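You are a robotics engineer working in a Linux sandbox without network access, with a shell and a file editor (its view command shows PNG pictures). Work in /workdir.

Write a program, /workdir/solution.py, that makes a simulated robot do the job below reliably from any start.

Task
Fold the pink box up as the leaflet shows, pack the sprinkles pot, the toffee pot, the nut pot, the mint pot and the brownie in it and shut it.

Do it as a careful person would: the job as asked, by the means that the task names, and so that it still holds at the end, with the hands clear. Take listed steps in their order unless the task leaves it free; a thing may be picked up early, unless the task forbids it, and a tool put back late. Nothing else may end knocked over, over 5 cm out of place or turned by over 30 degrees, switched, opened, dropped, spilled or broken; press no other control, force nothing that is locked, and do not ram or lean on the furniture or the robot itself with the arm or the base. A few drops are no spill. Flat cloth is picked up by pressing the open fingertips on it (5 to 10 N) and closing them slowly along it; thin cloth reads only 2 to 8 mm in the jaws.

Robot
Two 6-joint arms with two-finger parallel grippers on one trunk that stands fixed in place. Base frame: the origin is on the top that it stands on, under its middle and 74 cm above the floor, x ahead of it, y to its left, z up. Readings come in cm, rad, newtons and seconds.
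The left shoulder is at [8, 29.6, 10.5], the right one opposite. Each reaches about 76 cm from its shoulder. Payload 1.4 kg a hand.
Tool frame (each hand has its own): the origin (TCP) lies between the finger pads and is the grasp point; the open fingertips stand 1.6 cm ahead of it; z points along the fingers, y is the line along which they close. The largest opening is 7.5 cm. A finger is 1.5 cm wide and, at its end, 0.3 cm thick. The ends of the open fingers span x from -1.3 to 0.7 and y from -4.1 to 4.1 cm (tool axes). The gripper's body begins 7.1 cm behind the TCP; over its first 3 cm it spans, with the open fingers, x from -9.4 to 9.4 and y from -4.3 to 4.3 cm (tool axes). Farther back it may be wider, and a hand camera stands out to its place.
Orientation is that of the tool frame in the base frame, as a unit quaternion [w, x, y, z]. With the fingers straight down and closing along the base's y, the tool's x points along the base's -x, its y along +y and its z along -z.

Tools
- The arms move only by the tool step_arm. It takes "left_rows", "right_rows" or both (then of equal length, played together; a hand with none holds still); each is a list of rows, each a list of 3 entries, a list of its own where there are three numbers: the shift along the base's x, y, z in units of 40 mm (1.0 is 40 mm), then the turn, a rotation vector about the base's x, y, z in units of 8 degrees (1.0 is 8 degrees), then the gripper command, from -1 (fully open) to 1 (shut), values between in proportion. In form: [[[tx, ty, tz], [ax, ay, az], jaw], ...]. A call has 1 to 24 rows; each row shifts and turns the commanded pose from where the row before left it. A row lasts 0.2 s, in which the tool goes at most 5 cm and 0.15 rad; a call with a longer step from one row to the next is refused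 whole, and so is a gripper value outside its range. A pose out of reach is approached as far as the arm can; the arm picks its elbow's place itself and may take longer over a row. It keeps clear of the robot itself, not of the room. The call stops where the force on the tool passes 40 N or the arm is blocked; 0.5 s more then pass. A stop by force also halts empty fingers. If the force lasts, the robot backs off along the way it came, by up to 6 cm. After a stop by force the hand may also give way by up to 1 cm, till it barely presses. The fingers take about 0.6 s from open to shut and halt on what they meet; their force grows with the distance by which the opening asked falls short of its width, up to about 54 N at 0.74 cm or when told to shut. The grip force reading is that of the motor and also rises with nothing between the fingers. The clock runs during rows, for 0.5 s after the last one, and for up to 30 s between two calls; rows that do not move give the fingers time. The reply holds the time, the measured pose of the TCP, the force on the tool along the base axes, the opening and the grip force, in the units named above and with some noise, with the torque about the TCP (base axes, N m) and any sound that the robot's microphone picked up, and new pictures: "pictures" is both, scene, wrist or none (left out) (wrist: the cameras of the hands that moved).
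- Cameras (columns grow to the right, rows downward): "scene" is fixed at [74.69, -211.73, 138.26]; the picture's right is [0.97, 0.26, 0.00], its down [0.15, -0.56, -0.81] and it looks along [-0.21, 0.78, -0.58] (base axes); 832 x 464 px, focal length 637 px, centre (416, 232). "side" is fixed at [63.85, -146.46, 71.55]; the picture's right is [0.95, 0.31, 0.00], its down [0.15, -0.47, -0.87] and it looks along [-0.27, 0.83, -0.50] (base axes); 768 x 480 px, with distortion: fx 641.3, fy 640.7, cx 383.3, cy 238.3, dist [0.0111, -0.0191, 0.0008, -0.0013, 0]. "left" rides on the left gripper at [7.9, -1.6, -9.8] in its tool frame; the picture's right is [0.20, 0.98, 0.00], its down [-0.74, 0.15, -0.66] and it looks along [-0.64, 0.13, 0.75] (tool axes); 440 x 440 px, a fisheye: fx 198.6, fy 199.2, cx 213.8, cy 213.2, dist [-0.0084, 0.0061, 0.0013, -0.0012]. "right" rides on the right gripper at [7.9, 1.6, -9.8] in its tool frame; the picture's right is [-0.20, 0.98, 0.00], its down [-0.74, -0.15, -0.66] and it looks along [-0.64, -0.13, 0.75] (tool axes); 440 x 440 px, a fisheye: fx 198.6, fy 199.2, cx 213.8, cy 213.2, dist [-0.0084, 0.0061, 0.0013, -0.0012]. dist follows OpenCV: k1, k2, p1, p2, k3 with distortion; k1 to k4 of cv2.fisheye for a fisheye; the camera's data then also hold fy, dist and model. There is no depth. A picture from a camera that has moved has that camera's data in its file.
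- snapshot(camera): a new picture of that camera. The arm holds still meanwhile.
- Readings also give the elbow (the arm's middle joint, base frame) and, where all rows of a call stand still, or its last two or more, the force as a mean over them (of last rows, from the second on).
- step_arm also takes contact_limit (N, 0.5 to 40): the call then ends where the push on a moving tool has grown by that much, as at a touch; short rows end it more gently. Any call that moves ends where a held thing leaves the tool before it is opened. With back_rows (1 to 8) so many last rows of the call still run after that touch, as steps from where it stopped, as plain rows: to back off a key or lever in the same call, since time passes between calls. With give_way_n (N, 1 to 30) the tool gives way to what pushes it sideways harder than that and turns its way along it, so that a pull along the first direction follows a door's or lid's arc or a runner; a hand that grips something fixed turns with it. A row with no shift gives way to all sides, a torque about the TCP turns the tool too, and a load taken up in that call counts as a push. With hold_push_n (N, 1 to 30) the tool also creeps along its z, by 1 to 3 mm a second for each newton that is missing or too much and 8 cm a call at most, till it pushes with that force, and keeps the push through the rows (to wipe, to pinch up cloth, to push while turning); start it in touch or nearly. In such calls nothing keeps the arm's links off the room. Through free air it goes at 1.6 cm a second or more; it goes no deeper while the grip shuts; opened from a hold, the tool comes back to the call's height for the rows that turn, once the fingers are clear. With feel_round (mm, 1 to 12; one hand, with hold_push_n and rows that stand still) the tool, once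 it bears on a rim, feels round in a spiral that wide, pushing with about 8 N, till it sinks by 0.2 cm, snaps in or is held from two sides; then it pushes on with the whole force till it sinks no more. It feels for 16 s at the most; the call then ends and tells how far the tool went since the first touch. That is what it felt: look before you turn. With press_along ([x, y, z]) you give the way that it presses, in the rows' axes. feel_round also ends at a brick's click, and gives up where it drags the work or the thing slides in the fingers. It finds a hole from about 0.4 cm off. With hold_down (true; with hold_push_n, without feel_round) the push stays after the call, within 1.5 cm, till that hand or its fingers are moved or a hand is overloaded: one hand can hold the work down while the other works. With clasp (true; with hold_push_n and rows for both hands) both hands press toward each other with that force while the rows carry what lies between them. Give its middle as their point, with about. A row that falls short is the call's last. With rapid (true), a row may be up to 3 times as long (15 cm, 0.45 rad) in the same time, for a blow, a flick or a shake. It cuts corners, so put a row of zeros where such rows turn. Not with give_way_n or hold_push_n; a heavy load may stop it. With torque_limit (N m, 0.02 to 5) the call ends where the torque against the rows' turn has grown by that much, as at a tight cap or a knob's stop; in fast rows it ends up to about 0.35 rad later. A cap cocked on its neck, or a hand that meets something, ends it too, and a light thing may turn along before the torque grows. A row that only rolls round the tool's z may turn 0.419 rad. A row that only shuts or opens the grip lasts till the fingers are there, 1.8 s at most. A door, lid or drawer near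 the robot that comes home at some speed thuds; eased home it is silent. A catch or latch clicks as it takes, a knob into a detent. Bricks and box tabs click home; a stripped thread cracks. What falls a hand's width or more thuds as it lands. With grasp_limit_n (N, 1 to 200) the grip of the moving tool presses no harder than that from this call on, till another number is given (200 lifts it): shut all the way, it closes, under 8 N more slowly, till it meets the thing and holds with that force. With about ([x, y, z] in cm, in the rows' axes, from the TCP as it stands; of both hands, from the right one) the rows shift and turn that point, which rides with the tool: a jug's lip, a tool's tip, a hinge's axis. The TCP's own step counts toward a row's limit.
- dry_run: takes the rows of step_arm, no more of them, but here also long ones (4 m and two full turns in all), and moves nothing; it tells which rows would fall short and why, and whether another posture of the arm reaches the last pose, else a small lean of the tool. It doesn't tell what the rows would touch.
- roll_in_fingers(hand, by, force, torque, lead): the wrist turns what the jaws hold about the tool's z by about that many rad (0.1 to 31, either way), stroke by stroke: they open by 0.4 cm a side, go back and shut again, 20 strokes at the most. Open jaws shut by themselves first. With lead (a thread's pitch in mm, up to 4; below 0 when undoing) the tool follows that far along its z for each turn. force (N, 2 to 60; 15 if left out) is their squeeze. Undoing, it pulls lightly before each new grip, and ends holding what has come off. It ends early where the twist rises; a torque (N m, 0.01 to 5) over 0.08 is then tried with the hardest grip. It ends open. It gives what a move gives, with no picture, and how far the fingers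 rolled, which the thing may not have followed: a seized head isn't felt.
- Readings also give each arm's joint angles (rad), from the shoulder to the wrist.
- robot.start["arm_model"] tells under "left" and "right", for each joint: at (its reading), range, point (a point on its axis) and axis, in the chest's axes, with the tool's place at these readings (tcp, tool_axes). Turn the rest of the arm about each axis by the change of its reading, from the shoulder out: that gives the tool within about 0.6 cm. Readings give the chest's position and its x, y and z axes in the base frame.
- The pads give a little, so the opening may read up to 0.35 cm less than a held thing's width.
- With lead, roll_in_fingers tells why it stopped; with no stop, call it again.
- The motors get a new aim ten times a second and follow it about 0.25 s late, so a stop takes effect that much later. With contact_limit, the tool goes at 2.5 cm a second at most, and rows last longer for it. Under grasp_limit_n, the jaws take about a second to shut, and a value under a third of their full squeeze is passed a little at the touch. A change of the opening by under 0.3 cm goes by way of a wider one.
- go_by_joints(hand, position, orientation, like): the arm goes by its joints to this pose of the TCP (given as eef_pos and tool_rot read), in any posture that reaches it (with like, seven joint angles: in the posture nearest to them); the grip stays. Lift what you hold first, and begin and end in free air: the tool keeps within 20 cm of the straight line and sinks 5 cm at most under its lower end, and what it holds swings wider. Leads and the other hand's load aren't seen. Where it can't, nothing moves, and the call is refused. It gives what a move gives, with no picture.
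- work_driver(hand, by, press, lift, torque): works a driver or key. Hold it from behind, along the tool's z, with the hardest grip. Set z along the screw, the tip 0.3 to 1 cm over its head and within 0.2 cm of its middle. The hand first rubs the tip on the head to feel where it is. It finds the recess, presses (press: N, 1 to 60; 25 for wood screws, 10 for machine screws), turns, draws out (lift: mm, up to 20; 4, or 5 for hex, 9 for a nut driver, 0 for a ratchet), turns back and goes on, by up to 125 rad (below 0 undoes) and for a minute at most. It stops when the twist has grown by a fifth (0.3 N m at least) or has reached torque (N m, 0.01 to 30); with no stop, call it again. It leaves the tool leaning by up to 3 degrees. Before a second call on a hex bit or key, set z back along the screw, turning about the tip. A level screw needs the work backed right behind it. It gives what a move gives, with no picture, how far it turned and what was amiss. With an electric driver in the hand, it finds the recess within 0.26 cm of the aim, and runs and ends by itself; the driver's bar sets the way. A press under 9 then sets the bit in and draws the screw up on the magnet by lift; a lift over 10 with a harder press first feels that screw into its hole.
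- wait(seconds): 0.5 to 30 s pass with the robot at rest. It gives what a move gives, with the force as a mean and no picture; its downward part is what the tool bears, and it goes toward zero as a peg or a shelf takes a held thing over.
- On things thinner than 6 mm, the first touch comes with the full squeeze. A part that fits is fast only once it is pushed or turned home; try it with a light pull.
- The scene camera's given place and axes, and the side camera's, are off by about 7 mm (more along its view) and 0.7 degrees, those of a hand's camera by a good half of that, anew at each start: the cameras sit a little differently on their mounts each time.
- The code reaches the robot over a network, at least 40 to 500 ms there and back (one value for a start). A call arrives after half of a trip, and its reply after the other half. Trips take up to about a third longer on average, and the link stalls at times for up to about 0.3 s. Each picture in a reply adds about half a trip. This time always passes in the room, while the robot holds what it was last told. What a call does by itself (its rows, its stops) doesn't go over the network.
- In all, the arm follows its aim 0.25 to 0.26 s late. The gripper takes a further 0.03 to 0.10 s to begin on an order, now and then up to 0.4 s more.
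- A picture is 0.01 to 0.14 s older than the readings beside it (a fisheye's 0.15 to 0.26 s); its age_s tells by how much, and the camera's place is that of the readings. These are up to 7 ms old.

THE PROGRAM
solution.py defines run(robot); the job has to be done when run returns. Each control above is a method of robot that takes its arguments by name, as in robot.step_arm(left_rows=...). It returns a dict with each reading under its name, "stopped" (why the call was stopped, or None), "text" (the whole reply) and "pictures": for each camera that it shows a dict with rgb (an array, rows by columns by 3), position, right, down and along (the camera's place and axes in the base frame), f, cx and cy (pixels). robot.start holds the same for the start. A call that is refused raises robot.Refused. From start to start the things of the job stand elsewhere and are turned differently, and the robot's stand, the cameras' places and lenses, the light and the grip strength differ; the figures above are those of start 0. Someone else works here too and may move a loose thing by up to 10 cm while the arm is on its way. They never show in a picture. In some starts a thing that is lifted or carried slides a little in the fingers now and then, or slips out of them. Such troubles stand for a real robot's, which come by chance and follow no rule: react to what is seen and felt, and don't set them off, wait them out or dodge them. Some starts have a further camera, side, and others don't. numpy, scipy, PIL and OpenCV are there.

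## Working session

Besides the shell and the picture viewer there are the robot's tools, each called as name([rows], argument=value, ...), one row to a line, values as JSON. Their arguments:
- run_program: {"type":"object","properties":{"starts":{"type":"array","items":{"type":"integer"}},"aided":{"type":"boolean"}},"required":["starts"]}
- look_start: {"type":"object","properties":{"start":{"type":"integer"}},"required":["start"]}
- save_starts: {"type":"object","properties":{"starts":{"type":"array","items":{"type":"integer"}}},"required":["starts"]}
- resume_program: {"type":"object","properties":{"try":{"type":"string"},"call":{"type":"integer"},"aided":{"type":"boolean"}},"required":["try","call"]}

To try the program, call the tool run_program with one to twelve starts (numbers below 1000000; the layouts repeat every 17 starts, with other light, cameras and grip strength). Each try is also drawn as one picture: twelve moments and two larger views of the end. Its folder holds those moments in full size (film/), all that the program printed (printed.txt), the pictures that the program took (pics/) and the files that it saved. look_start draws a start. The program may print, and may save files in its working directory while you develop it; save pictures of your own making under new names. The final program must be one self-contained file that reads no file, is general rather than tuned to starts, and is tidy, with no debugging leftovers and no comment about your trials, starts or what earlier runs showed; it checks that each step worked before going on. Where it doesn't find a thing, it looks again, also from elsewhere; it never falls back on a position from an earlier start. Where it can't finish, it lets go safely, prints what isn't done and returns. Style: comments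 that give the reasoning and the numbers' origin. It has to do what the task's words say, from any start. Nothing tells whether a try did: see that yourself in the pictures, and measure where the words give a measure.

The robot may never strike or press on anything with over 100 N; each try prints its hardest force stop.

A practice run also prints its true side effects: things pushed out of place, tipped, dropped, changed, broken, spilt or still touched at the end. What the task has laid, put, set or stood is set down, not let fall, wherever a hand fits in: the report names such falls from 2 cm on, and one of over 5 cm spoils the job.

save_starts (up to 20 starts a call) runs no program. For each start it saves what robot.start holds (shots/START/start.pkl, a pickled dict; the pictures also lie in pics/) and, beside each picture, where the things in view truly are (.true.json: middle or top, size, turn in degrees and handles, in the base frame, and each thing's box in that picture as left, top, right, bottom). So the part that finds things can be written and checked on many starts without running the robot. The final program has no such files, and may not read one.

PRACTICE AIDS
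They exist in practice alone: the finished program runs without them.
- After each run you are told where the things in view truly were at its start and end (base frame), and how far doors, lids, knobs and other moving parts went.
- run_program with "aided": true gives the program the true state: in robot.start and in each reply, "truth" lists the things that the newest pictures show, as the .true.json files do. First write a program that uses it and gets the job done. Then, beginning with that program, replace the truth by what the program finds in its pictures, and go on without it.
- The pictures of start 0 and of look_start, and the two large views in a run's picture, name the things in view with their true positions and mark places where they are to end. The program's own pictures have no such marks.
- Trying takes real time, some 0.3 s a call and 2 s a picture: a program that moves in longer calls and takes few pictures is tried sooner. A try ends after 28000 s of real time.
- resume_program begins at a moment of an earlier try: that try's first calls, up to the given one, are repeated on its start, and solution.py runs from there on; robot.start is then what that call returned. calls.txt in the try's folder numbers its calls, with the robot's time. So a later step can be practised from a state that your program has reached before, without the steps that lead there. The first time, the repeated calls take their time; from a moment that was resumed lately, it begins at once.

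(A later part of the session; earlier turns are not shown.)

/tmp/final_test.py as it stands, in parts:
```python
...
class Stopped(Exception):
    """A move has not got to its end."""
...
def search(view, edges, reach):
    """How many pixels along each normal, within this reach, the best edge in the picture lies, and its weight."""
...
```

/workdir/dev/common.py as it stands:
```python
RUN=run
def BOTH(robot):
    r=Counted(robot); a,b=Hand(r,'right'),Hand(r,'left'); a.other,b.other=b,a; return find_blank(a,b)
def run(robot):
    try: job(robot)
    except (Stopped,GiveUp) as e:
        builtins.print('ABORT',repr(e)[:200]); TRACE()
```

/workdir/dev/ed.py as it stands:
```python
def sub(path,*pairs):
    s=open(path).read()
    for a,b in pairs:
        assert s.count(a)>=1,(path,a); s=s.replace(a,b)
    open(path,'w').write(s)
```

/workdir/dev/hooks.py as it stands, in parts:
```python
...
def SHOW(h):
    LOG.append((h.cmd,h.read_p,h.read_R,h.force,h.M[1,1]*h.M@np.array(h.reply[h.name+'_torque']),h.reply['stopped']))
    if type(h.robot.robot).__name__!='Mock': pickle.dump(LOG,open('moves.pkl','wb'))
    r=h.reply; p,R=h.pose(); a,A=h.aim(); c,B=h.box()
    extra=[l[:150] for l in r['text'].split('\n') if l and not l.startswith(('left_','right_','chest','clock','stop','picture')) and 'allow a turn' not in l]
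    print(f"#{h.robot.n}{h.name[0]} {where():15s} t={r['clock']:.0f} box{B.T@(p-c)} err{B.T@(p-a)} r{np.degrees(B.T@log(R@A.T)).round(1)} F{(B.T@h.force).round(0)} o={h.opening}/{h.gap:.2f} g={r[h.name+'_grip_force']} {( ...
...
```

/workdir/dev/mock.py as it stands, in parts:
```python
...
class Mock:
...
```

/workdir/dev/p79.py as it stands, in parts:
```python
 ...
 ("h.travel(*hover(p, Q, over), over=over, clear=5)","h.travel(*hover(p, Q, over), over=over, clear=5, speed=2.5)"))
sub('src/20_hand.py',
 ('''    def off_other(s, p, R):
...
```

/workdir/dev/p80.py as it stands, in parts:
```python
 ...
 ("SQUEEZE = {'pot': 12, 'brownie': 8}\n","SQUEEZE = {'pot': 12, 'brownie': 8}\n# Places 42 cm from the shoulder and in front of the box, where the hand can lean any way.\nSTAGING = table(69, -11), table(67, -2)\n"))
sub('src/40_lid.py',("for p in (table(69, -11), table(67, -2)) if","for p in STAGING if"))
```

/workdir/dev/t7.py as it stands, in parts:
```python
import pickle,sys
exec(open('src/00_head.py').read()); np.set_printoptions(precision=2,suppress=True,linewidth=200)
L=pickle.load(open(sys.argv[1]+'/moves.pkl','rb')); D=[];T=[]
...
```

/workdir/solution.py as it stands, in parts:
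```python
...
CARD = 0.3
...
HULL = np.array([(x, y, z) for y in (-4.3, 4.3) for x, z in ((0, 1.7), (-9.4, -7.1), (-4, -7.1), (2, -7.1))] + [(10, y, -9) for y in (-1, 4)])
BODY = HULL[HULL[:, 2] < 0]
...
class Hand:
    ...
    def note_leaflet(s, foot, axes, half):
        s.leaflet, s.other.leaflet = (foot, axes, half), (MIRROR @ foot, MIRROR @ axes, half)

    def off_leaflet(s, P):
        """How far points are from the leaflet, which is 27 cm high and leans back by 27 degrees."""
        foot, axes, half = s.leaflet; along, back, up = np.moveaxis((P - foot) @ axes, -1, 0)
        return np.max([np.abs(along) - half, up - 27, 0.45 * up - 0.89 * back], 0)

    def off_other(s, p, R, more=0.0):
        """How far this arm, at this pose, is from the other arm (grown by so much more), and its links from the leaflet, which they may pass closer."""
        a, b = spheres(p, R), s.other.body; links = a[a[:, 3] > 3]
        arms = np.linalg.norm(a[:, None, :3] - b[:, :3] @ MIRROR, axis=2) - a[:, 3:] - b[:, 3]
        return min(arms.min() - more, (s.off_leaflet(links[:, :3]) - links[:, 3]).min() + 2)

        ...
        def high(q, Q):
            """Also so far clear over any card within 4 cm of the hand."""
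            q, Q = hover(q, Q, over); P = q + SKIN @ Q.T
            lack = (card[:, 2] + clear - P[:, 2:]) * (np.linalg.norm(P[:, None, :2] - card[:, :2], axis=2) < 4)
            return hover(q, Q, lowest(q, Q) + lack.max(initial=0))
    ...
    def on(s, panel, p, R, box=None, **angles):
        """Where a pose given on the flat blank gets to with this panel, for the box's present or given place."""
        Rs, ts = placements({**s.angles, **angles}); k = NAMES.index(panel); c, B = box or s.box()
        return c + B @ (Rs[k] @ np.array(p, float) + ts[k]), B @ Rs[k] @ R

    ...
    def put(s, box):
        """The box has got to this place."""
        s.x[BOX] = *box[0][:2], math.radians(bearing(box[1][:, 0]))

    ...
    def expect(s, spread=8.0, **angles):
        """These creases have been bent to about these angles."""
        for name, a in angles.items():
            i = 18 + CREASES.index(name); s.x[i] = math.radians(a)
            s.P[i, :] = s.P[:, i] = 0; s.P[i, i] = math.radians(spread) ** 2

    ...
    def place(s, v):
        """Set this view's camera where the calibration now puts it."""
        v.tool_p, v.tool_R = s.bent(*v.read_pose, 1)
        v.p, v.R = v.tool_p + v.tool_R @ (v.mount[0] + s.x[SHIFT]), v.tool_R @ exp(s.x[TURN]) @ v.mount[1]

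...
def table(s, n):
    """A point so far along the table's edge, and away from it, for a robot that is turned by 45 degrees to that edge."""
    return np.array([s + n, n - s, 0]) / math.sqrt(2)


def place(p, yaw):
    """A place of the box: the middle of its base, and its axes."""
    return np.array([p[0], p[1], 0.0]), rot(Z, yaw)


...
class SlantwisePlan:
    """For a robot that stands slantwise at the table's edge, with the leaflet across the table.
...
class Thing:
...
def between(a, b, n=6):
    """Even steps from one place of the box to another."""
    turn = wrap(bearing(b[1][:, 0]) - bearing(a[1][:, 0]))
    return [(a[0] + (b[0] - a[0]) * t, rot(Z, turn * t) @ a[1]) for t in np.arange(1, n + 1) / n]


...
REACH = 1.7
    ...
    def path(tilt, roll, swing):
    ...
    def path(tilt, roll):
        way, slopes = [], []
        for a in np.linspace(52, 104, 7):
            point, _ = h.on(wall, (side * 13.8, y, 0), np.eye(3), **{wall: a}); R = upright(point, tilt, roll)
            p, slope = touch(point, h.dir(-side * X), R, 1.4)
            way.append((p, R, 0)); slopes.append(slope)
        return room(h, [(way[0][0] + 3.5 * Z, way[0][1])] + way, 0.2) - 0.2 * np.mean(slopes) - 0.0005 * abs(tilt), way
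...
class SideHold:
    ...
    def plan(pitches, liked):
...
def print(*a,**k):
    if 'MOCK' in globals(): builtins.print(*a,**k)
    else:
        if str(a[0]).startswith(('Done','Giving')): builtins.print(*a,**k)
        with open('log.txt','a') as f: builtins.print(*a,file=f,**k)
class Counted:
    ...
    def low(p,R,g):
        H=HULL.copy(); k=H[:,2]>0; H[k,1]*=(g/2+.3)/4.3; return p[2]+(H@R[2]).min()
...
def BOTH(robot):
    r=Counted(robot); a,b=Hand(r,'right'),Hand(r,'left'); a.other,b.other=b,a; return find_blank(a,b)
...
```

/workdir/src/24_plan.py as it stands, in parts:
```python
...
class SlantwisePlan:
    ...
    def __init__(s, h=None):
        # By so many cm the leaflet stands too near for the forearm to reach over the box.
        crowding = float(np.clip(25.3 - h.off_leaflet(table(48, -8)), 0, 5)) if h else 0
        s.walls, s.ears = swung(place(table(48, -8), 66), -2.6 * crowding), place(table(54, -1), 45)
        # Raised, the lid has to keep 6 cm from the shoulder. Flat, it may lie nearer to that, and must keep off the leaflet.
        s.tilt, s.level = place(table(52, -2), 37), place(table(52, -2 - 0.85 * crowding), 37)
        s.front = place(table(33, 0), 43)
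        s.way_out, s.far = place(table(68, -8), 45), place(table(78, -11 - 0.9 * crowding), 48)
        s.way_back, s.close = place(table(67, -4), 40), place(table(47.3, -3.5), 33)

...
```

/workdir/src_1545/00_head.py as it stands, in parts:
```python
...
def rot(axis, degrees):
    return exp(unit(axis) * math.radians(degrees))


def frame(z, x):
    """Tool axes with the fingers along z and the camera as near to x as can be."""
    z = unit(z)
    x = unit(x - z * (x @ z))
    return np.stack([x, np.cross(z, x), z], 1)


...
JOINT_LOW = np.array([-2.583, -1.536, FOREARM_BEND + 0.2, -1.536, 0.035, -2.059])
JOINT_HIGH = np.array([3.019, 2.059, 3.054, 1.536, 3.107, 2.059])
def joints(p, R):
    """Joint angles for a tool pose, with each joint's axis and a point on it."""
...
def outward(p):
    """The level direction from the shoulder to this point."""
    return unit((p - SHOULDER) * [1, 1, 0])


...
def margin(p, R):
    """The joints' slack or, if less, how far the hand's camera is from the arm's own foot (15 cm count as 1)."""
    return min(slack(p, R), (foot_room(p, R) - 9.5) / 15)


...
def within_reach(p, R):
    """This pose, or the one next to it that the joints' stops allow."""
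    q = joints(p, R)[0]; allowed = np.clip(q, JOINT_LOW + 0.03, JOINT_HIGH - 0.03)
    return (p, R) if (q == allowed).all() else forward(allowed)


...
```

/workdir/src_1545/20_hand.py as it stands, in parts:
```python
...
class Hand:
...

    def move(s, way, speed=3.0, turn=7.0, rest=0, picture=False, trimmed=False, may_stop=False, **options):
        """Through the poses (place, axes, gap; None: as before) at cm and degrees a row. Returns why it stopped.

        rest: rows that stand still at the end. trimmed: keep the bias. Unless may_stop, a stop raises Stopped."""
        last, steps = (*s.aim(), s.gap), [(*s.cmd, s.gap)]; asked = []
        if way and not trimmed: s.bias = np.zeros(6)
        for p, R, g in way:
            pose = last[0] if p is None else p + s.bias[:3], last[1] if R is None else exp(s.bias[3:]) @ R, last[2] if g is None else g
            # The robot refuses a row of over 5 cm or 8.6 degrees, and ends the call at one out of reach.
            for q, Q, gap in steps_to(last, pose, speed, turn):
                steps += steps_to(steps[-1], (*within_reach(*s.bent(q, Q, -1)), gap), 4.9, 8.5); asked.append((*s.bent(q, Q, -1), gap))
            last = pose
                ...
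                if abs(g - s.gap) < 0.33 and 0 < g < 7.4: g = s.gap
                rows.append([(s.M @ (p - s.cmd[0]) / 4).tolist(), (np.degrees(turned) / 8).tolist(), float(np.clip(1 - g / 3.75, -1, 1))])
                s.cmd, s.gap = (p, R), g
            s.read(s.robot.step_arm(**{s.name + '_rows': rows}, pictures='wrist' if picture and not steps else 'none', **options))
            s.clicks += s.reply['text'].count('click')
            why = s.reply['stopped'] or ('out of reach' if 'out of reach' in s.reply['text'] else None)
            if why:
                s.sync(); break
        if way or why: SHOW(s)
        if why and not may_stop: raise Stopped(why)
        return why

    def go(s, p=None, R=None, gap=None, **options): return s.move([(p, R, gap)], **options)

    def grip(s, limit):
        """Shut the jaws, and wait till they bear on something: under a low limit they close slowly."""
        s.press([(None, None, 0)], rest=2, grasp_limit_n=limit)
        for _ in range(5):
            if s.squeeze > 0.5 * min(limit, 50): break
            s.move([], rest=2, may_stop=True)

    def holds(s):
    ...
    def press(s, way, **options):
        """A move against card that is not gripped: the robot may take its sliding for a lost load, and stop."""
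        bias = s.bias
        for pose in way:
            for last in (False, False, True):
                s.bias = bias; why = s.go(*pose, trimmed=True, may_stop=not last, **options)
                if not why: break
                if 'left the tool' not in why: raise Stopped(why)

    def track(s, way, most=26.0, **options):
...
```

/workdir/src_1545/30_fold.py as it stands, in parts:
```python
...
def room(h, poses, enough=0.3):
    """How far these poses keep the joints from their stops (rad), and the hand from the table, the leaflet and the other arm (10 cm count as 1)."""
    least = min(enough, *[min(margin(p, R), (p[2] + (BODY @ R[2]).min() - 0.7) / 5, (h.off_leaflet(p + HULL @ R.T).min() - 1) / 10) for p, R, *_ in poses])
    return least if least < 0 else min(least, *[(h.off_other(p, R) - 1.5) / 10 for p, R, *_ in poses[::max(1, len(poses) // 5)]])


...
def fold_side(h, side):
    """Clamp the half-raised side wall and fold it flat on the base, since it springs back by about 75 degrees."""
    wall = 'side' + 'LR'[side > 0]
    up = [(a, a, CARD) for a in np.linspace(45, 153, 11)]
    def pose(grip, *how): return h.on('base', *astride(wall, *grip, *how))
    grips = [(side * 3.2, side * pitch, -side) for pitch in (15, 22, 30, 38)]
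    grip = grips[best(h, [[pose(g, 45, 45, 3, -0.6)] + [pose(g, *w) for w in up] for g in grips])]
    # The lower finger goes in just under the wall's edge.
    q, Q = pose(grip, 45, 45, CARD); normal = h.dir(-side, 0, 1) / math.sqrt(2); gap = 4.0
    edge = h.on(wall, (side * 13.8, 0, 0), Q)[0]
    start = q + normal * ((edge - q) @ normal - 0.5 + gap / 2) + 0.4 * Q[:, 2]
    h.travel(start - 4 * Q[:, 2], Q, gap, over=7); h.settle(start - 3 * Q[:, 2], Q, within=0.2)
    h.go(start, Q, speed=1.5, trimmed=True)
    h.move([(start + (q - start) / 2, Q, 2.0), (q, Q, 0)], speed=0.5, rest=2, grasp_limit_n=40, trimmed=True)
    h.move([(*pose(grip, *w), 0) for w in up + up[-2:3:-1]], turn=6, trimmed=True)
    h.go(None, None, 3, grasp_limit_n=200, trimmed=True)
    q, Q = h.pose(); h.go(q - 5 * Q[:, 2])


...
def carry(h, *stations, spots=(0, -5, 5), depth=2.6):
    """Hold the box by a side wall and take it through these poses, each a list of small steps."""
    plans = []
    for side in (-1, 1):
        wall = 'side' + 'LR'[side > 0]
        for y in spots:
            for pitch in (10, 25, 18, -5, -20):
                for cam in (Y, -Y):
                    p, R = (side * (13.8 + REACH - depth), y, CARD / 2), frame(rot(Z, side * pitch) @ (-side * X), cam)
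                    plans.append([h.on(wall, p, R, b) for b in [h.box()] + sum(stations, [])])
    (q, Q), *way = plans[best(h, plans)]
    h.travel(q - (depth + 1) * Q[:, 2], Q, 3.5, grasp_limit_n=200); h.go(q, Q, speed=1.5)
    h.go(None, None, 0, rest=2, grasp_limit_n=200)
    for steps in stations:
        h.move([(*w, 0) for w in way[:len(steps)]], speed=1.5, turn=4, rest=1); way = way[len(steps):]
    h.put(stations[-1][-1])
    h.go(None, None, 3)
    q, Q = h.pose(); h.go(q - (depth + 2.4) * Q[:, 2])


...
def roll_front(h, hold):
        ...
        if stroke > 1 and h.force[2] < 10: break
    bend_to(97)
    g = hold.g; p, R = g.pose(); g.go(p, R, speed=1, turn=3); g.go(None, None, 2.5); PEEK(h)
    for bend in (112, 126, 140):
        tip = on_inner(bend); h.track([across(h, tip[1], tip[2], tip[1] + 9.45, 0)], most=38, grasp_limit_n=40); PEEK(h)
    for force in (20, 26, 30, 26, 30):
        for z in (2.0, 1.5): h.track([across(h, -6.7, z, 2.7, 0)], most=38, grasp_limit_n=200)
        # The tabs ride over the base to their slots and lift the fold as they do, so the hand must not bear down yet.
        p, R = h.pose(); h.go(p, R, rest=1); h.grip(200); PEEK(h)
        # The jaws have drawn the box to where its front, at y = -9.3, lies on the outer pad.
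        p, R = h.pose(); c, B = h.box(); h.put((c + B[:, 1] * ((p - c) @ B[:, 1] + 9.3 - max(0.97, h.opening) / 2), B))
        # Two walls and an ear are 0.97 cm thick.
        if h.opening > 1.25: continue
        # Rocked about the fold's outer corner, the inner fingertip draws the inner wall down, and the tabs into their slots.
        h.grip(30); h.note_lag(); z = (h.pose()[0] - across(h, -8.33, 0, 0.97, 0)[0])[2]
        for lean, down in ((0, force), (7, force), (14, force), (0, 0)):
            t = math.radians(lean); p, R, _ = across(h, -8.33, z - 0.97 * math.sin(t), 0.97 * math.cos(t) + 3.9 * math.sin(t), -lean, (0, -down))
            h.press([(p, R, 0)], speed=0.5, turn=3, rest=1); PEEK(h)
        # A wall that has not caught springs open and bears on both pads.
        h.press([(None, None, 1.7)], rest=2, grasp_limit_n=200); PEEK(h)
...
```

```bash
cd /workdir && for r in runs/08[256]_*; do echo -n "$(basename $r) L$(( $(echo $r | sed 's/.*start//') % 17 )): "; grep 'plan carry' $r/log.txt | awk '{printf "%s:%s ", $3,$4}'; echo; done; grep -h 'leant' runs/08[0-6]_*/log.txt | sed 's/ t=.*\[.the/ the/' | cut -c1-150; grep -c leant runs/08[0-6]_*/log.txt | grep -v ':0'; grep -hE '^#[0-9]+. carry' runs/08[256]_*/log.txt | grep -oE 'o=[0-9.]+/0.00' | sort | uniq -c
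```

```text
082_start103 L1: 0:0.3 2:0.14 32:0.27 42:0.27 30:0.27 12:0.19 2:0.21 
082_start111 L9: 0:0.3 2:0.08 34:-0.03 16:0.21 12:0.19 2:0.21 
082_start112 L10: 
082_start116 L14: 0:0.3 2:0.1 42:0.16 30:0.27 12:0.19 2:0.21 
082_start117 L15: 0:0.3 2:0.14 42:0.27 33:0.27 30:0.27 12:0.19 2:0.21 
082_start121 L2: 0:0.3 2:0.13 32:0.27 42:0.27 30:0.27 12:0.19 2:0.2 
085_start138 L2: 0:0.3 2:0.13 42:0.25 30:0.27 12:0.19 2:0.21 
085_start139 L3: 0:0.3 2:0.16 42:0.18 30:0.27 12:0.19 2:0.2 
085_start142 L6: 0:0.3 2:0.12 42:0.22 30:0.27 12:0.19 2:0.21 
085_start144 L8: 0:0.3 2:0.15 42:0.13 30:0.27 12:0.19 12:0.26 
085_start145 L9: 0:0.3 2:0.16 30:-0.04 44:0.03 30:0.27 12:0.19 12:0.23 
085_start147 L11: 
085_start148 L12: 
085_start150 L14: 0:0.3 2:0.15 42:0.19 30:0.27 12:0.19 2:0.21 
085_start152 L16: 0:0.3 2:0.13 42:0.27 42:0.27 30:0.27 12:0.19 2:0.21 
086_start154 L1: 0:0.3 2:0.13 42:0.24 30:0.27 12:0.19 2:0.21 
086_start163 L10: 0:0.3 2:0.17 40:-0.06 44:-0.04 42:0.23 12:0.19 2:0.19 
086_start164 L11: 0:0.3 2:0.14 42:0.25 33:0.27 30:0.27 12:0.19 2:0.21 
086_start165 L12: 0:0.3 2:0.14 32:0.27 33:0.27 
086_start166 L13: 0:0.3 2:0.15 42:0.23 30:0.27 12:0.19 2:0.21 
086_start168 L15: 0:0.3 2:0.14 42:0.27 33:0.27 30:0.27 12:0.19 2:0.2 
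#171l turn_pot:1694   the left forearm leant on something, up to 10 N']
#173l get_clear:1887  the left forearm leant on something, up to 5 N']
#174l get_clear:1889  the left forearm leant on something, up to 4 N']
#303r carry:1346      the right forearm leant on something, up to 9 N']
#289r carry:1365      the right forearm leant on something, up to 7 N']
#59r move_thing:1665 the right forearm leant on something, up to 8 N']
#161r move_thing:1680 the right forearm leant on something, up to 15 N', 'heard: thud, thud']
#162r move_thing:1685 the right forearm leant on something, up to 18 N']
#163r move_thing:1680 the right forearm leant on something, up to 19 N']
#299r carry:1445      the right forearm leant on something, up to 9 N']
#294r carry:1446      the right forearm leant on something, up to 6 N']
runs/081_start86/log.txt:3
runs/081_start94/log.txt:1
runs/082_start111/log.txt:1
runs/082_start112/log.txt:4
runs/085_start145/log.txt:1
runs/086_start163/log.txt:1
      2 o=0.0/0.00
      2 o=0.01/0.00
      2 o=0.17/0.00
     22 o=0.18/0.00
     42 o=0.19/0.00
     72 o=0.2/0.00
     59 o=0.21/0.00
     50 o=0.22/0.00
     33 o=0.23/0.00
      8 o=0.24/0.00
      4 o=0.25/0.00
      1 o=0.26/0.00
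      1 o=0.27/0.00
```

```bash
cd /workdir && python3 - <<'EOF'
import sys; sys.path.insert(0,'dev')
from ed import sub
sub('src/00_head.py',('''    q = joints(p, R)[0]; allowed = np.clip(q, JOINT_LOW + 0.03, JOINT_HIGH - 0.03)
''','''    low, high = JOINT_LOW + 0.03, JOINT_HIGH - 0.03; q = joints(p, R)[0]
    # At the wrist's stop the tool keeps its place and leans outward.
    for _ in range(80):
        if q[3] <= high[3]: break
        R = rot(np.cross(outward(p), Z), 0.4) @ R; q = joints(p, R)[0]
    # An elbow that is too straight is bent so that the hand only draws back.
    allowed = np.clip(q + max(0, low[2] - q[2]) * np.array([0, -0.5, 1, -0.5, 0, 0]), low, high)
'''))
EOF
sh b.sh dev/full.py; cat > /tmp/t.py <<'EOF'
import sys,io,contextlib; sys.path.insert(0,'dev'); sys.path.insert(0,'.')
import numpy as np, replay, solution as S
from solution import *
with contextlib.redirect_stdout(io.StringIO()): h=S.BOTH(replay.Mock('085_start148'))
for L,(a,b,y),box in ((10,(40.6,15.1,-39),((34.3,-40.1),33.4)),(9,(42.7,17.2,-37),((35.4,-39.5),34.7))):
  h.note_leaflet(table(a,b),rot(Z,y),21.3); h.plan=SlantwisePlan(h); h.put(place(*box)); h.expect(1,sideL=62,sideR=64); out=[]
  for side in(-1,1):
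    for y in (0,-5,5,-7):
      for pitch in (10,18,25,33,40,48,-5,-20):
        for cam in (Y,-Y):
            p,R=(side*(13.8+REACH-2.6),y,CARD/2),frame(rot(Z,side*pitch)@(-side*X),cam)
            P=[h.on('side'+'LR'[side>0],p,R,b) for b in [h.box()]+between(h.box(),h.plan.front)]
            m=min(margin(*q) for q in P); low=min(q[0][2]+(BODY@q[1][2]).min() for q in P); lf=min(h.off_leaflet(q[0]+HULL@q[1].T).min() for q in P); o=min(h.off_other(*q) for q in P)
            out.append((min(m,(low-.7)/5,(lf-1)/10,(o-1.5)/10),side,y,pitch,cam[1],m,low,lf,o))
  print(L); [print(np.round(o,2)) for o in sorted(out,reverse=True)[:10]]
EOF
python3 /tmp/t.py
```

```text
10
[  0.04  -1.    -7.   -20.     1.     0.04   4.94  20.86  28.89]
[ -0.08  -1.    -5.   -20.     1.    -0.08   4.94  20.61  28.64]
[-0.11 -1.   -7.   48.    1.   -0.11  2.19 19.6  26.41]
[-0.13 -1.   -7.   -5.    1.   -0.13  7.41 20.83 29.95]
[-0.15 -1.   -5.   48.    1.   -0.15  2.19 19.35 24.03]
[-0.16 -1.   -7.   40.    1.   -0.16  3.84 21.11 28.57]
[-0.17  1.   -7.   10.    1.   -0.16  8.06  0.8  -0.17]
[-0.18 -1.   -5.   40.    1.   -0.18  3.84 20.86 25.77]
[-0.2  -1.   -7.   33.    1.   -0.2   5.29 21.18 30.35]
[-0.2   1.   -5.   10.    1.   -0.08  8.06  0.56 -0.55]
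9
[  0.04  -1.    -7.   -20.     1.     0.04   4.94  22.32  30.55]
[-0.04  1.   -7.   18.    1.    0.01  7.13  1.88  1.08]
[ -0.08  -1.    -5.   -20.     1.    -0.08   4.94  22.02  30.25]
[-0.09  1.   -7.   25.    1.    0.2   5.75  1.76  0.65]
[-0.09  1.   -5.   18.    1.    0.06  7.13  1.57  0.63]
[-0.11 -1.   -7.   48.    1.   -0.11  2.19 20.67 26.67]
[-0.13 -1.   -7.   -5.    1.   -0.13  7.41 22.31 31.3 ]
[-0.13  1.   -5.   25.    1.    0.18  5.75  1.45  0.19]
[-0.13  1.   -7.   33.    1.    0.24  4.11  1.66  0.16]
[-0.15  1.   -5.   10.    1.   -0.15  8.06  1.74  1.12]
```

```bash
cd /workdir && sed -i 's/for y in (0,-5,5,-7)/for y in (-5,-5.6)/; s/for pitch in (10,18,25,33,40,48,-5,-20)/for pitch in (-20,-25,-30,-35,-40,-45)/; s/\[:10\]/[:7]/' /tmp/t.py && python3 /tmp/t.py; sed -n '/^def stands/,/^def room/p' src/30_fold.py; grep -n 'FINGERS =' -B2 -A2 src/*.py; grep -A12 'plan carry:1442 44' runs/086_start163/log.txt | cut -c1-200; grep -A8 'plan carry:.* 16 0.21' runs/082_start111/log.txt | cut -c1-200
```

```text
10
[  0.02  -1.    -5.6  -25.     1.     0.02   4.06  20.71  28.26]
[ -0.02  -1.    -5.   -25.     1.    -0.02   4.06  20.64  28.19]
[ -0.04  -1.    -5.   -30.     1.    -0.04   3.16  20.68  27.69]
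[ -0.05  -1.    -5.6  -20.     1.    -0.05   4.94  20.68  28.72]
[ -0.06  -1.    -5.6  -30.     1.    -0.06   3.16  20.75  27.77]
[ -0.08  -1.    -5.   -20.     1.    -0.08   4.94  20.61  28.64]
[ -0.15  -1.    -5.   -35.     1.    -0.15   2.26  20.73  27.15]
9
[  0.02  -1.    -5.6  -25.     1.     0.02   4.06  22.13  29.9 ]
[ -0.02  -1.    -5.   -25.     1.    -0.02   4.06  22.04  29.81]
[ -0.05  -1.    -5.6  -20.     1.    -0.05   4.94  22.11  30.34]
[ -0.06  -1.    -5.   -30.     1.    -0.06   3.16  22.08  29.33]
[ -0.08  -1.    -5.6  -30.     1.    -0.08   3.16  22.17  29.42]
[ -0.08  -1.    -5.   -20.     1.    -0.08   4.94  22.02  30.25]
[ -0.16  -1.    -5.   -35.     1.    -0.16   2.26  22.12  28.81]
def stands(h, box, cm=2.5):
    """Whether the box is at this place, give or take so much at its middle and at the lid's end."""
    return all(np.linalg.norm(h.at(0, y, 0) - box[0] - y * box[1][:, 1]) < cm for y in (0, 22))


def upright(p, tilt=0.0, roll=0.0):
    """Fingers down and tilted outward, camera toward the shoulder."""
    return rot(np.cross(outward(p), Z), tilt) @ frame(-Z, -outward(p)) @ rot(Z, roll)


def glance(h, x, y, z, roll=0.0, over=8.0):
    """A picture with the fingers over this point of the box."""
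    p = h.at(x, y, z); h.travel(*hover(p, upright(p, 0 if roll else 12, roll), 0), 7.5, over=over, grasp_limit_n=200)
    return h.view()


def agreement(fits):
    """How much of the model's edges does show, over the least that a true fit gives (so 1 and more is good)."""
    fits = [f for f in fits if f]
    if not fits: return 0
    hit, plain = (np.concatenate([f[key] for f in fits]) for key in ('hit', 'plain'))
    # A true fit finds 70 % of the outline against the table and 45 % of the rest, a false one 15 %.
    each = [f['hit'].mean() / 0.22 for f in fits if len(f['hit']) > 80]
    return min(each + [(hit * (1 + plain)).sum() / max(40, np.where(plain, 1.2, 0.28).sum())])


def choose_place(h, views, boxes, **unsure):
    """Put the box where its edges fit these views best, beginning from each of these places; if none fits, at the first."""
    x, P, tried = h.x, h.P, []
    for box in boxes:
        h.x, h.P = x.copy(), P.copy(); h.put(box); good = agreement(h.study(views, (1.5, 4), **unsure))
        tried.append((good, h.box()) if good > 0.9 else (0, box))
    h.x, h.P = x, P; h.put(max(tried, key=lambda t: t[0])[1]); DBG('   SEARCHED', np.array([t[0] for t in tried]))


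def locate(h, views, moved, least=1.0, **unsure):
    """Fit the box to these views. If it is not where it was left, search the pink in them and in the scene camera's. Returns whether it was there."""
    h.expect(**{name: guesses[0] for name, guesses in unsure.items()}); x, P = h.x.copy(), h.P.copy()
    if agreement(h.study(views, moved, **unsure)) > least: return True
    h.x, h.P = x, P; scene = View(h.picture(h.robot.snapshot(camera='scene')['pictures']['scene']))
    choose_place(h, views[-1:], pink_places(views[-1:] + [scene], h.angles, h.box(), 21, 100), **unsure); h.loosen(1.0, 3)
    return False


def look(h, y, z=11.0, moved=(1.0, 2.0), **unsure):
    """Look at the box from its left and from its right: one view alone leaves a wall's angle open."""
    h.expect(**{name: guesses[0] for name, guesses in unsure.items()})
    # A box that does not stand quite level never fits well, so the later looks ask less.
    for again, least in enumerate((1, 0.85, 0.65)):
        first = math.copysign(70, joints(*h.pose())[0][5])
        views = [glance(h, 0, y, z + 2 * again, roll) for roll in (first, -first)]
        if locate(h, views, moved, least, **unsure): return views
    raise GiveUp('the box is not to be seen')


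def room(h, poses, enough=0.3):
src/30_fold.py-234-# ---------------------------------------------------------------- ears
src/30_fold.py-235-# The edges of the shut fingers in tool axes, from the tip 5 cm up, as the hand's camera shows them.
src/30_fold.py:236:FINGERS = np.array([(x, side * (0.3 + 0.2 * d), 1.6 - d) for d in np.arange(0, 5.1, 0.25)
src/30_fold.py-237-                    for x in (-0.7 - 0.65 * d, 0.7 + 0.08 * d) for side in (-1, 1)])
src/30_fold.py-238-
plan carry:1442 44 -0.04
#308r carry:1443      t=629 box[12.12 -3.72  7.3 ] err[0.58 0.15 0.05] r[-0.5 -1.1 -0.4] F[-1.  1.  0.] o=3.53/3.50 g=0.0  
#309r carry:1443      t=630 box[10.34 -4.55  3.97] err[ 0.1   0.43 -0.11] r[ 0.6  0.4 -0.5] F[ 4. -2. -1.] o=3.53/3.50 g=0.0  
#310r carry:1444      t=632 box[10.41 -4.72  4.05] err[ 0.2   0.24 -0.03] r[ 0.2 -0.  -0.1] F[-3.  2. -1.] o=0.19/0.00 g=50.5  
   !! other arm 0.3 row 17 of 18 right carry:1446 [ 35.09 -19.32   3.88] [0.44 0.45 1.64 1.28 1.97 1.24]
   !! leaflet 0.3 17 [10.  4. -9.] 26 17 8 of 18 right carry:1446
#311r carry:1446      t=636 box[11.47 16.72  4.13] err[-0.02 -0.2   0.05] r[-0.2  1.   1.2] F[ 3. -0.  1.] o=0.19/0.00 g=50.0  
   !! other arm 0.3 row 0 of 1 right carry:1448 [ 35.06 -19.33   3.88] [0.44 0.45 1.64 1.28 1.97 1.24]
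   !! leaflet 0.3 0 [10.  4. -9.] 26 17 8 of 1 right carry:1448
#312r carry:1448      t=637 box[10.18 -5.15  4.11] err[-0.03 -0.17  0.03] r[-0.2  0.7  0.5] F[-1.  1. -0.] o=3.03/3.00 g=0.0  
   !! other arm 0.3 row 0 of 2 right carry:1449 [ 35.2  -18.19   6.09] [0.47 0.46 1.54 1.38 1.97 1.27]
   !! leaflet 0.4 0 [10.  4. -9.] 26 18 10 of 2 right carry:1449
#313r carry:1449      t=638 box[12.54 -3.92  8.33] err[ 0.54 -0.35 -0.15] r[-0.8 -1.2  0.8] F[-3.  1. -0.] o=3.03/3.00 g=0.0  
plan carry:1361 16 0.21
#386r carry:1362      t=729 box[-8.88 -4.94  8.22] err[-0.19  0.39  0.23] r[ 0.8  0.8 -0.5] F[-0.  0.  1.] o=3.52/3.50 g=0.1  
#387r carry:1362      t=730 box[-8.86 -4.84  4.61] err[-0.2   0.18  0.21] r[ 0.4  0.5 -0. ] F[-1. -0.  2.] o=3.52/3.50 g=0.1  
#388r carry:1363      t=732 box[-8.71 -4.96  4.49] err[-0.06  0.07  0.09] r[ 0.1  0.2 -0. ] F[-0. -2.  2.] o=0.22/0.00 g=56.2  
#389r carry:1365      t=736 box[-10.94 -25.41   4.49] err[0.26 0.17 0.09] r[ 0.3 -0.  -1. ] F[-0.  3.  2.] o=0.19/0.00 g=55.6  
#390r carry:1367      t=737 box[-8.45 -4.84  4.45] err[0.22 0.18 0.06] r[ 0.3 -0.1 -0.9] F[ 1. -2.  0.] o=3.0/3.00 g=0.0  
#391r carry:1368      t=738 box[-8.14 -5.68  9.06] err[ 0.35 -0.37 -0.38] r[-0.9 -0.3 -0.7] F[ 1. -1. -1.] o=3.0/3.00 g=0.0  
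#392r bring:1950      t=741 box[ 0.08 -1.82 11.41] err[ 0.07  0.19 -0.09] r[ 0.6 -0.2  0.5] F[ 1. -2.  0.] o=7.47/7.50 g=0.0  
#394r bring:1950      t=746 box[ 0.07 -1.82 11.36] err[ 0.06  0.19 -0.14] r[ 0.5  0.1 -1. ] F[-0.  0. -2.] o=7.47/7.50 g=0.0  
```

```bash
cd /workdir && grep -hE '^#[0-9]+. ' runs/08[256]_*/log.txt | grep -E 'o=[0-9.]+/0.00' | python3 -c "
import sys,re,collections
c=collections.defaultdict(list)
for l in sys.stdin:
    o,g=map(float,re.search(r'o=([0-9.]+)/0.00 g=([0-9.]+)',l).groups()); w=l.split()[1].split(':')[0]
    if g<4: c[w].append(o)
for k,v in c.items(): print(k,len(v),v[:30])
"; grep -hE '^#[0-9]+. fold_side' runs/08[256]_*/log.txt | grep -E 'o=[0-9.]+/0.00' | awk 'NR<=12' | cut -c1-150; sed -n '/^def pinch_ear/,/^def flatten/p' src/30_fold.py
```

```text
pinch_ear 27 [4.09, 4.04, 4.2, 4.51, 4.3, 4.32, 5.31, 3.82, 4.22, 3.63, 6.05, 4.42, 4.6, 6.14, 1.58, 6.19, 3.95, 5.22, 4.57, 4.2, 5.79, 1.62, 5.88, 6.07, 4.4, 4.82, 4.65]
grip 51 [5.3, 5.29, 5.02, 5.23, 5.27, 5.32, 5.34, 5.3, 5.27, 4.96, 5.28, 4.99, 4.97, 5.88, 5.26, 5.33, 5.32, 5.3, 5.3, 5.89, 5.31, 5.85, 5.05, 5.28, 5.28, 4.97, 5.31, 5.31, 5.43, 5.32]
move_thing 5 [4.54, 2.67, 3.37, 2.51, 3.06]
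fold_side 2 [0.7, 1.01]
take_stock 1 [1.51]
anchor 1 [0.07]
#239l fold_side:1339  t=420 box[-11.73  -3.07   3.66] err[0.32 0.02 0.26] r[ 0.7 -1.1 -0.2] F[-1.  0.  0.] o=0.23/0.00 g=49.5  
#241l fold_side:1340  t=428 box[-9.42 -2.83  5.08] err[-0.55  0.25  0.32] r[ 0.3  1.8 -2.1] F[-1.  2. 10.] o=0.2/0.00 g=49.6  
#254l fold_side:1339  t=454 box[11.67 -2.65  3.64] err[-0.24  0.07  0.22] r[0.3 1.  0. ] F[-1.  1.  1.] o=0.21/0.00 g=49.9  
#256l fold_side:1340  t=462 box[ 9.59 -2.81  5.09] err[ 0.81 -0.09  0.32] r[-0.  -2.7  1.2] F[-1.  1.  4.] o=0.2/0.00 g=49.9  
#190r fold_side:1339  t=337 box[-11.69  -2.94   3.77] err[0.24 0.07 0.4 ] r[ 0.7 -1.8 -0.5] F[-3. -2.  1.] o=0.25/0.00 g=34.2  
#192r fold_side:1340  t=346 box[-9.68 -2.7   5.22] err[-0.92  0.31  0.47] r[ 0.5  2.3 -1.3] F[-1.  3. 16.] o=0.22/0.00 g=31.0  
#204r fold_side:1339  t=370 box[11.69 -2.93  3.54] err[-0.53  0.06  0.23] r[0.3 1.1 0.3] F[-0.  1. -0.] o=0.25/0.00 g=30.8  
#206r fold_side:1340  t=378 box[ 9.74 -2.65  5.15] err[0.69 0.34 0.46] r[ 0.6 -3.2  1.3] F[ 1.  5. 12.] o=0.24/0.00 g=31.3  
#155r fold_side:1339  t=257 box[-11.59  -2.74   3.6 ] err[0.36 0.24 0.35] r[ 1.  -1.6 -0.4] F[-0. -0. -0.] o=0.25/0.00 g=31.7  
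#157r fold_side:1340  t=265 box[-9.53 -2.88  4.92] err[-0.75  0.1   0.28] r[ 0.1  2.4 -2. ] F[-0.  1.  6.] o=0.19/0.00 g=52.0  
#169r fold_side:1339  t=288 box[11.7  -2.84  3.68] err[-0.52  0.1   0.23] r[ 0.1  1.3 -0.1] F[ 2. -1.  1.] o=0.29/0.00 g=29.0  
#171r fold_side:1340  t=296 box[ 9.76 -2.59  5.23] err[0.71 0.36 0.39] r[ 0.8 -3.1  0.5] F[ 0.  2. 15.] o=0.2/0.00 g=52.0  
def pinch_ear(h, side, press, lean):
    """One finger holds the side wall down with this force, the other takes the ear's end and tilts it up. At a lean of -2.3 degrees both bear alike."""
    name = 'earF' + 'LR'[side > 0]; angle = h.angles[name]; top = 44 - angle
    o, u = h.at(side * 10.8, -8.8, 0), h.dir(-Y); axis = np.cross(u, Z)
    def pose(cam, pitch, at, z, lean, gap, press=0.0):
        R = rot(axis, lean) @ rot(-u * np.sign(cam @ axis), pitch) @ frame(-Z, cam)
        tip = o + at * u + Z * (z + 0.45 * abs(R[2, 0]) + max(0, 0.3 * math.sin(math.radians(lean))))
        return loaded(tip + gap / 2 * rot(axis, lean) @ u - REACH * R[:, 2], R, -press * Z, tip)
    ways = [(h.dir(c * X), pitch) for pitch in (0, 8, -8, 16, -16) for c in (-side, side)]
    way = ways[best(h, [[pose(*w, -1, 4, -3, 7.4), pose(*w, -1, 0, top, 6)] for w in ways])]
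    p, R = pose(*way, -1, 1.3 + 5 * math.sin(math.radians(angle)), -3, 7.45)
    h.travel(p + 1.5 * Z, R, 7.45, over=7); h.settle(p, R)
    h.go(*pose(*way, -1, 0, lean, 7.45, press), speed=0.5, trimmed=True)
    # The ear is 5.92 cm long. A light squeeze makes its end stick on the pad, and leaves the other finger where it is.
    h.go(*pose(*way, -1.2, 0, lean, 1 + 5.92 * math.cos(math.radians(angle)), press), 0, rest=3, grasp_limit_n=11 + press / 3, trimmed=True)
    gap = min(h.opening, 7)
    h.move([(*pose(*way, -1 + 0.6 * t, 0.35, top * t, gap - 0.8 * t, 12), 0) for t in (0.2, 0.4, 0.6, 0.8, 1)], turn=8, trimmed=True)
    p, R = h.pose(); h.go(p - 0.5 * R[:, 2] + 0.3 * Z, R, 7.5, grasp_limit_n=200)
    h.go(p - 3 * R[:, 2] + 3 * Z)


def lift_side(h, side, to):
    """Clamp the raised ear across its two edges: it is a lever for the side wall, and a handle for the blank."""
    wall, ear = 'side' + 'LR'[side > 0], 'earF' + 'LR'[side > 0]
    p = (side * 11.33, -8.8 - 3.5 * math.cos(math.radians(h.angles[ear])), 2.2)
    grips = [rot(-X, pitch) @ frame(-Z, Y) for pitch in (8, 14, 2, 20)]
    R = grips[best(h, [[h.on(wall, p, R), h.on(wall, p, R, to, **{wall: 62})] for R in grips])]
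    q, Q = h.on(wall, p, R)
    h.travel(q + 3 * Z, Q, 6.5, over=7); h.settle(q + 0.4 * Z, Q, within=0.2)
    h.go(q, Q, trimmed=True); h.go(None, None, 0, rest=2, grasp_limit_n=40, trimmed=True)
    if not stands(h, to, 0.1):
        h.move([(*h.on(wall, p, R, b), 0) for b in between(h.box(), to)], speed=1.5, turn=4, trimmed=True); h.put(to)
    # From 62 degrees the wall springs back to about 26, where a finger fits under its edge.
    h.move([(*h.on(wall, p, R, **{wall: a}), 0) for a in (10, 20, 30, 40, 50, 62, 50, 40, 30)], turn=6, trimmed=True)
    h.go(None, None, 6.5, grasp_limit_n=200, trimmed=True)
    q, Q = h.pose(); h.go(q - 5 * Q[:, 2])


# From a panel's crease to its free edge.
WIDTH = {'side': 5.15, 'wing': 4.35, 'flap': 4.2}


def astride(name, along, pitch, cam, wall, hand, gap, depth=2.1):
    """A pose on the flat parent panel: the jaws lie astride this panel's free edge, turned about its crease by `hand`,
    and the outer pad's tip touches the panel, which is turned by `wall`, so deep below that edge."""
    at, axis = axis_of(name); out = np.cross(Z, axis)
    R = rot(axis, hand) @ frame(rot(Z, pitch) @ -out, cam * axis)
    tip = at + along * axis + rot(axis, wall) @ ((WIDTH[name[:4]] - depth) * out - CARD / 2 * Z)
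    return tip + rot(axis, hand) @ Z * gap / 2 - REACH * R[:, 2], R


# The hand's lean and gap while the outer finger goes over the crease to the one that presses on the card; by the angle that the panel then has.
FLATTEN = {65: (10, 6.8), 70: (20, 6.1), 95: (30, 5.4), 115: (32, 4.7), 130: (32, 4.0), 143: (32, 3.2),
           157: (29, 2.4), 161: (25, 2.15), 165: (21, 1.9), 171: (12, 1.9)}


def flatten(h, name, spots, peak):
```

```bash
cd /workdir && grep -n 'def where' -A6 dev/hooks.py && python3 - <<'EOF'
import sys; sys.path.insert(0,'dev')
from ed import sub
sub('src/20_hand.py',
('''    def move(s, way, speed=3.0, turn=7.0, rest=0, picture=False, trimmed=False, may_stop=False, **options):''','''    def play(s, way, speed=3.0, turn=7.0, rest=0, picture=False, trimmed=False, **options):'''),
('''trimmed: keep the bias. Unless may_stop, a stop raises Stopped."""''','''trimmed: keep the bias."""'''),
('''        if way or why: SHOW(s)
        if why and not may_stop: raise Stopped(why)
        return why
''','''        if way or why: SHOW(s)
        return why

    def move(s, way, may_stop=False, may_slide=False, **options):
        """Play this way to its end. Unless may_stop, a stop raises Stopped; may_slide: the shut jaws carry nothing."""
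        bias, may_slide = s.bias, may_slide or s.gap > 0
        # The robot takes card that slides along the fingers for a lost load, and stops. The move is then made again.
        for _ in range(3):
            s.bias = bias; why = s.play(way, **options)
            if not (why and may_slide and 'left the tool' in why): break
        if why and not may_stop: raise Stopped(why)
        return why
'''),
('''        """A move against card that is not gripped: the robot may take its sliding for a lost load, and stop."""
        bias = s.bias
        for pose in way:
            for last in (False, False, True):
                s.bias = bias; why = s.go(*pose, trimmed=True, may_stop=not last, **options)
                if not why: break
                if 'left the tool' not in why: raise Stopped(why)
''','''        """Moves against card that is not gripped, one pose a call."""
        for pose in way: s.go(*pose, trimmed=True, may_slide=True, **options)
'''))
sub('src/30_fold.py',
('''speed=0.5, rest=2, grasp_limit_n=40, trimmed=True)
    h.move([(*pose(grip, *w), 0)''','''speed=0.5, grasp_limit_n=40, trimmed=True); h.grip(40)
    h.move([(*pose(grip, *w), 0)'''),
('for pitch in (10, 25, 18, -5, -20):','for pitch in (10, 25, 18, -5, -20, -25):'),
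('''    h.go(None, None, 0, rest=2, grasp_limit_n=200)
    for steps in stations:''','''    h.grip(200)
    # Gripped card reads 0.17 to 0.27 cm.
    if h.opening < 0.08: raise Stopped('the jaws have missed the side wall')
    for steps in stations:'''),
('return least if least < 0 else','return least if least < -0.15 else'))
sub('src/40_lid.py',('speed=0.5, rest=2, grasp_limit_n=40, trimmed=True)','speed=0.5, grasp_limit_n=40, trimmed=True); h.grip(40)'))
sub('src/24_plan.py',('''        s.front = place(table(33, 0), 43)
''','''        # Where the leaflet bars the right wall, the box is brought by its left one, and the camera then needs room at the arm's foot.
        s.front = place(table(33 + 0.4 * crowding, 0), 43)
'''))
EOF
```

```text
24:def where():
25-    f=sys._getframe(2)
26-    while f.f_code.co_name in ('move','go','trim','fit','look','travel','settle','glance','draw_in','track','withdraw','press','descend'): f=f.f_back
27-    return f'{f.f_code.co_name}:{f.f_lineno}'
28-SWEEP=[]
29-def CHECK(h,steps):
30-    if 'MOCK' in globals() and not where().startswith(('move_thing','grip','overhead')):
```

```bash
cd /workdir && sed -n 15,40p dev/hooks.py && cat b.sh && ls
```

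```text
    def __init__(s,robot,n=0): s.robot=robot; s.n=n; s.start=robot.start; s.Refused=robot.Refused; s.truth={}; s.note(robot.start)
    def note(s,r):
        s.fresh=[t['name'] for t in r.get('truth') or []]
        for t in r.get('truth') or []: s.truth[t['name']]=t
    def __getattr__(s,k):
        f=getattr(s.robot,k)
        def g(**kw):
            s.n+=1; r=f(**kw); s.note(r); return r
        return g
def where():
    f=sys._getframe(2)
    while f.f_code.co_name in ('move','go','trim','fit','look','travel','settle','glance','draw_in','track','withdraw','press','descend'): f=f.f_back
    return f'{f.f_code.co_name}:{f.f_lineno}'
SWEEP=[]
def CHECK(h,steps):
    if 'MOCK' in globals() and not where().startswith(('move_thing','grip','overhead')):
        for p,R,g in steps: SWEEP.append((where(),(np.vstack([FINGERS[::3]+np.sign(FINGERS[::3]*Y)*(g or 0)/2,UNDERSIDE,SKIN[SKIN[:,2]<-9]])@R.T+p)@h.M))
    if steps:
        c=min((h.off_other(p,R),k) for k,(p,R,g) in enumerate(steps))
        if c[0]<3: print('   !! other arm',round(c[0],1),'row',c[1],'of',len(steps),h.name,where(),steps[c[1]][0],joints(*steps[c[1]][:2])[0])
    m=[margin(p,R) for p,R,g in steps]
    if m and min(m)<0.02: i=int(np.argmin(m)); print('   !! margin',round(min(m),2),'row',i,'of',len(m),where(),joints(*steps[i][:2])[0],np.round(m[max(0,i-4):i+4],2),steps[i][0])
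    worst=(99,)
    for k,(p,R,g) in enumerate(steps):
        H=np.vstack([HULL,[(4+a,b,-16.6) for a in(-4,4) for b in (-4,4)],[(x,y,-8) for x in (-9.4,-6,-3) for y in (-4.3,0,4.3)]]); H[H[:,2]>0,1]*=((g or h.opening)/2+.3)/4.3
        d=h.off_leaflet(H@R.T+p); P=(H@R.T+p)@h.M; i=d.argmin(); worst=min(worst,(round(d[i],1),k,str(H[i]),round(P[i]@table(1,0)),round(P[i]@table(0,1)),round(P[i,2])))
cat src/[0-8]*.py dev/hooks.py dev/common.py $1 > solution.py
python3 - $1 <<'P'
import re,sys
open('solution.py','a').write('\nSTATES='+repr({p:open('runs/'+p,'rb').read().hex() for p in re.findall(r"LOAD\(robot,'([^']+)'",open(sys.argv[1]).read())})+'\n')
P
b.sh
c.sh
dev
log.pkl
m.png
m1.txt
m10.txt
m13.txt
m39.txt
m4.txt
m9.txt
p.sh
pics
q.sh
r.sh
runs
s.sh
shots
solution.py
src
src_0500
src_0640
src_0810
src_1250
src_1300
src_1315
src_1345
src_1420
src_1500
src_1545
start0
survey.pkl
t.sh
tmp.png
```

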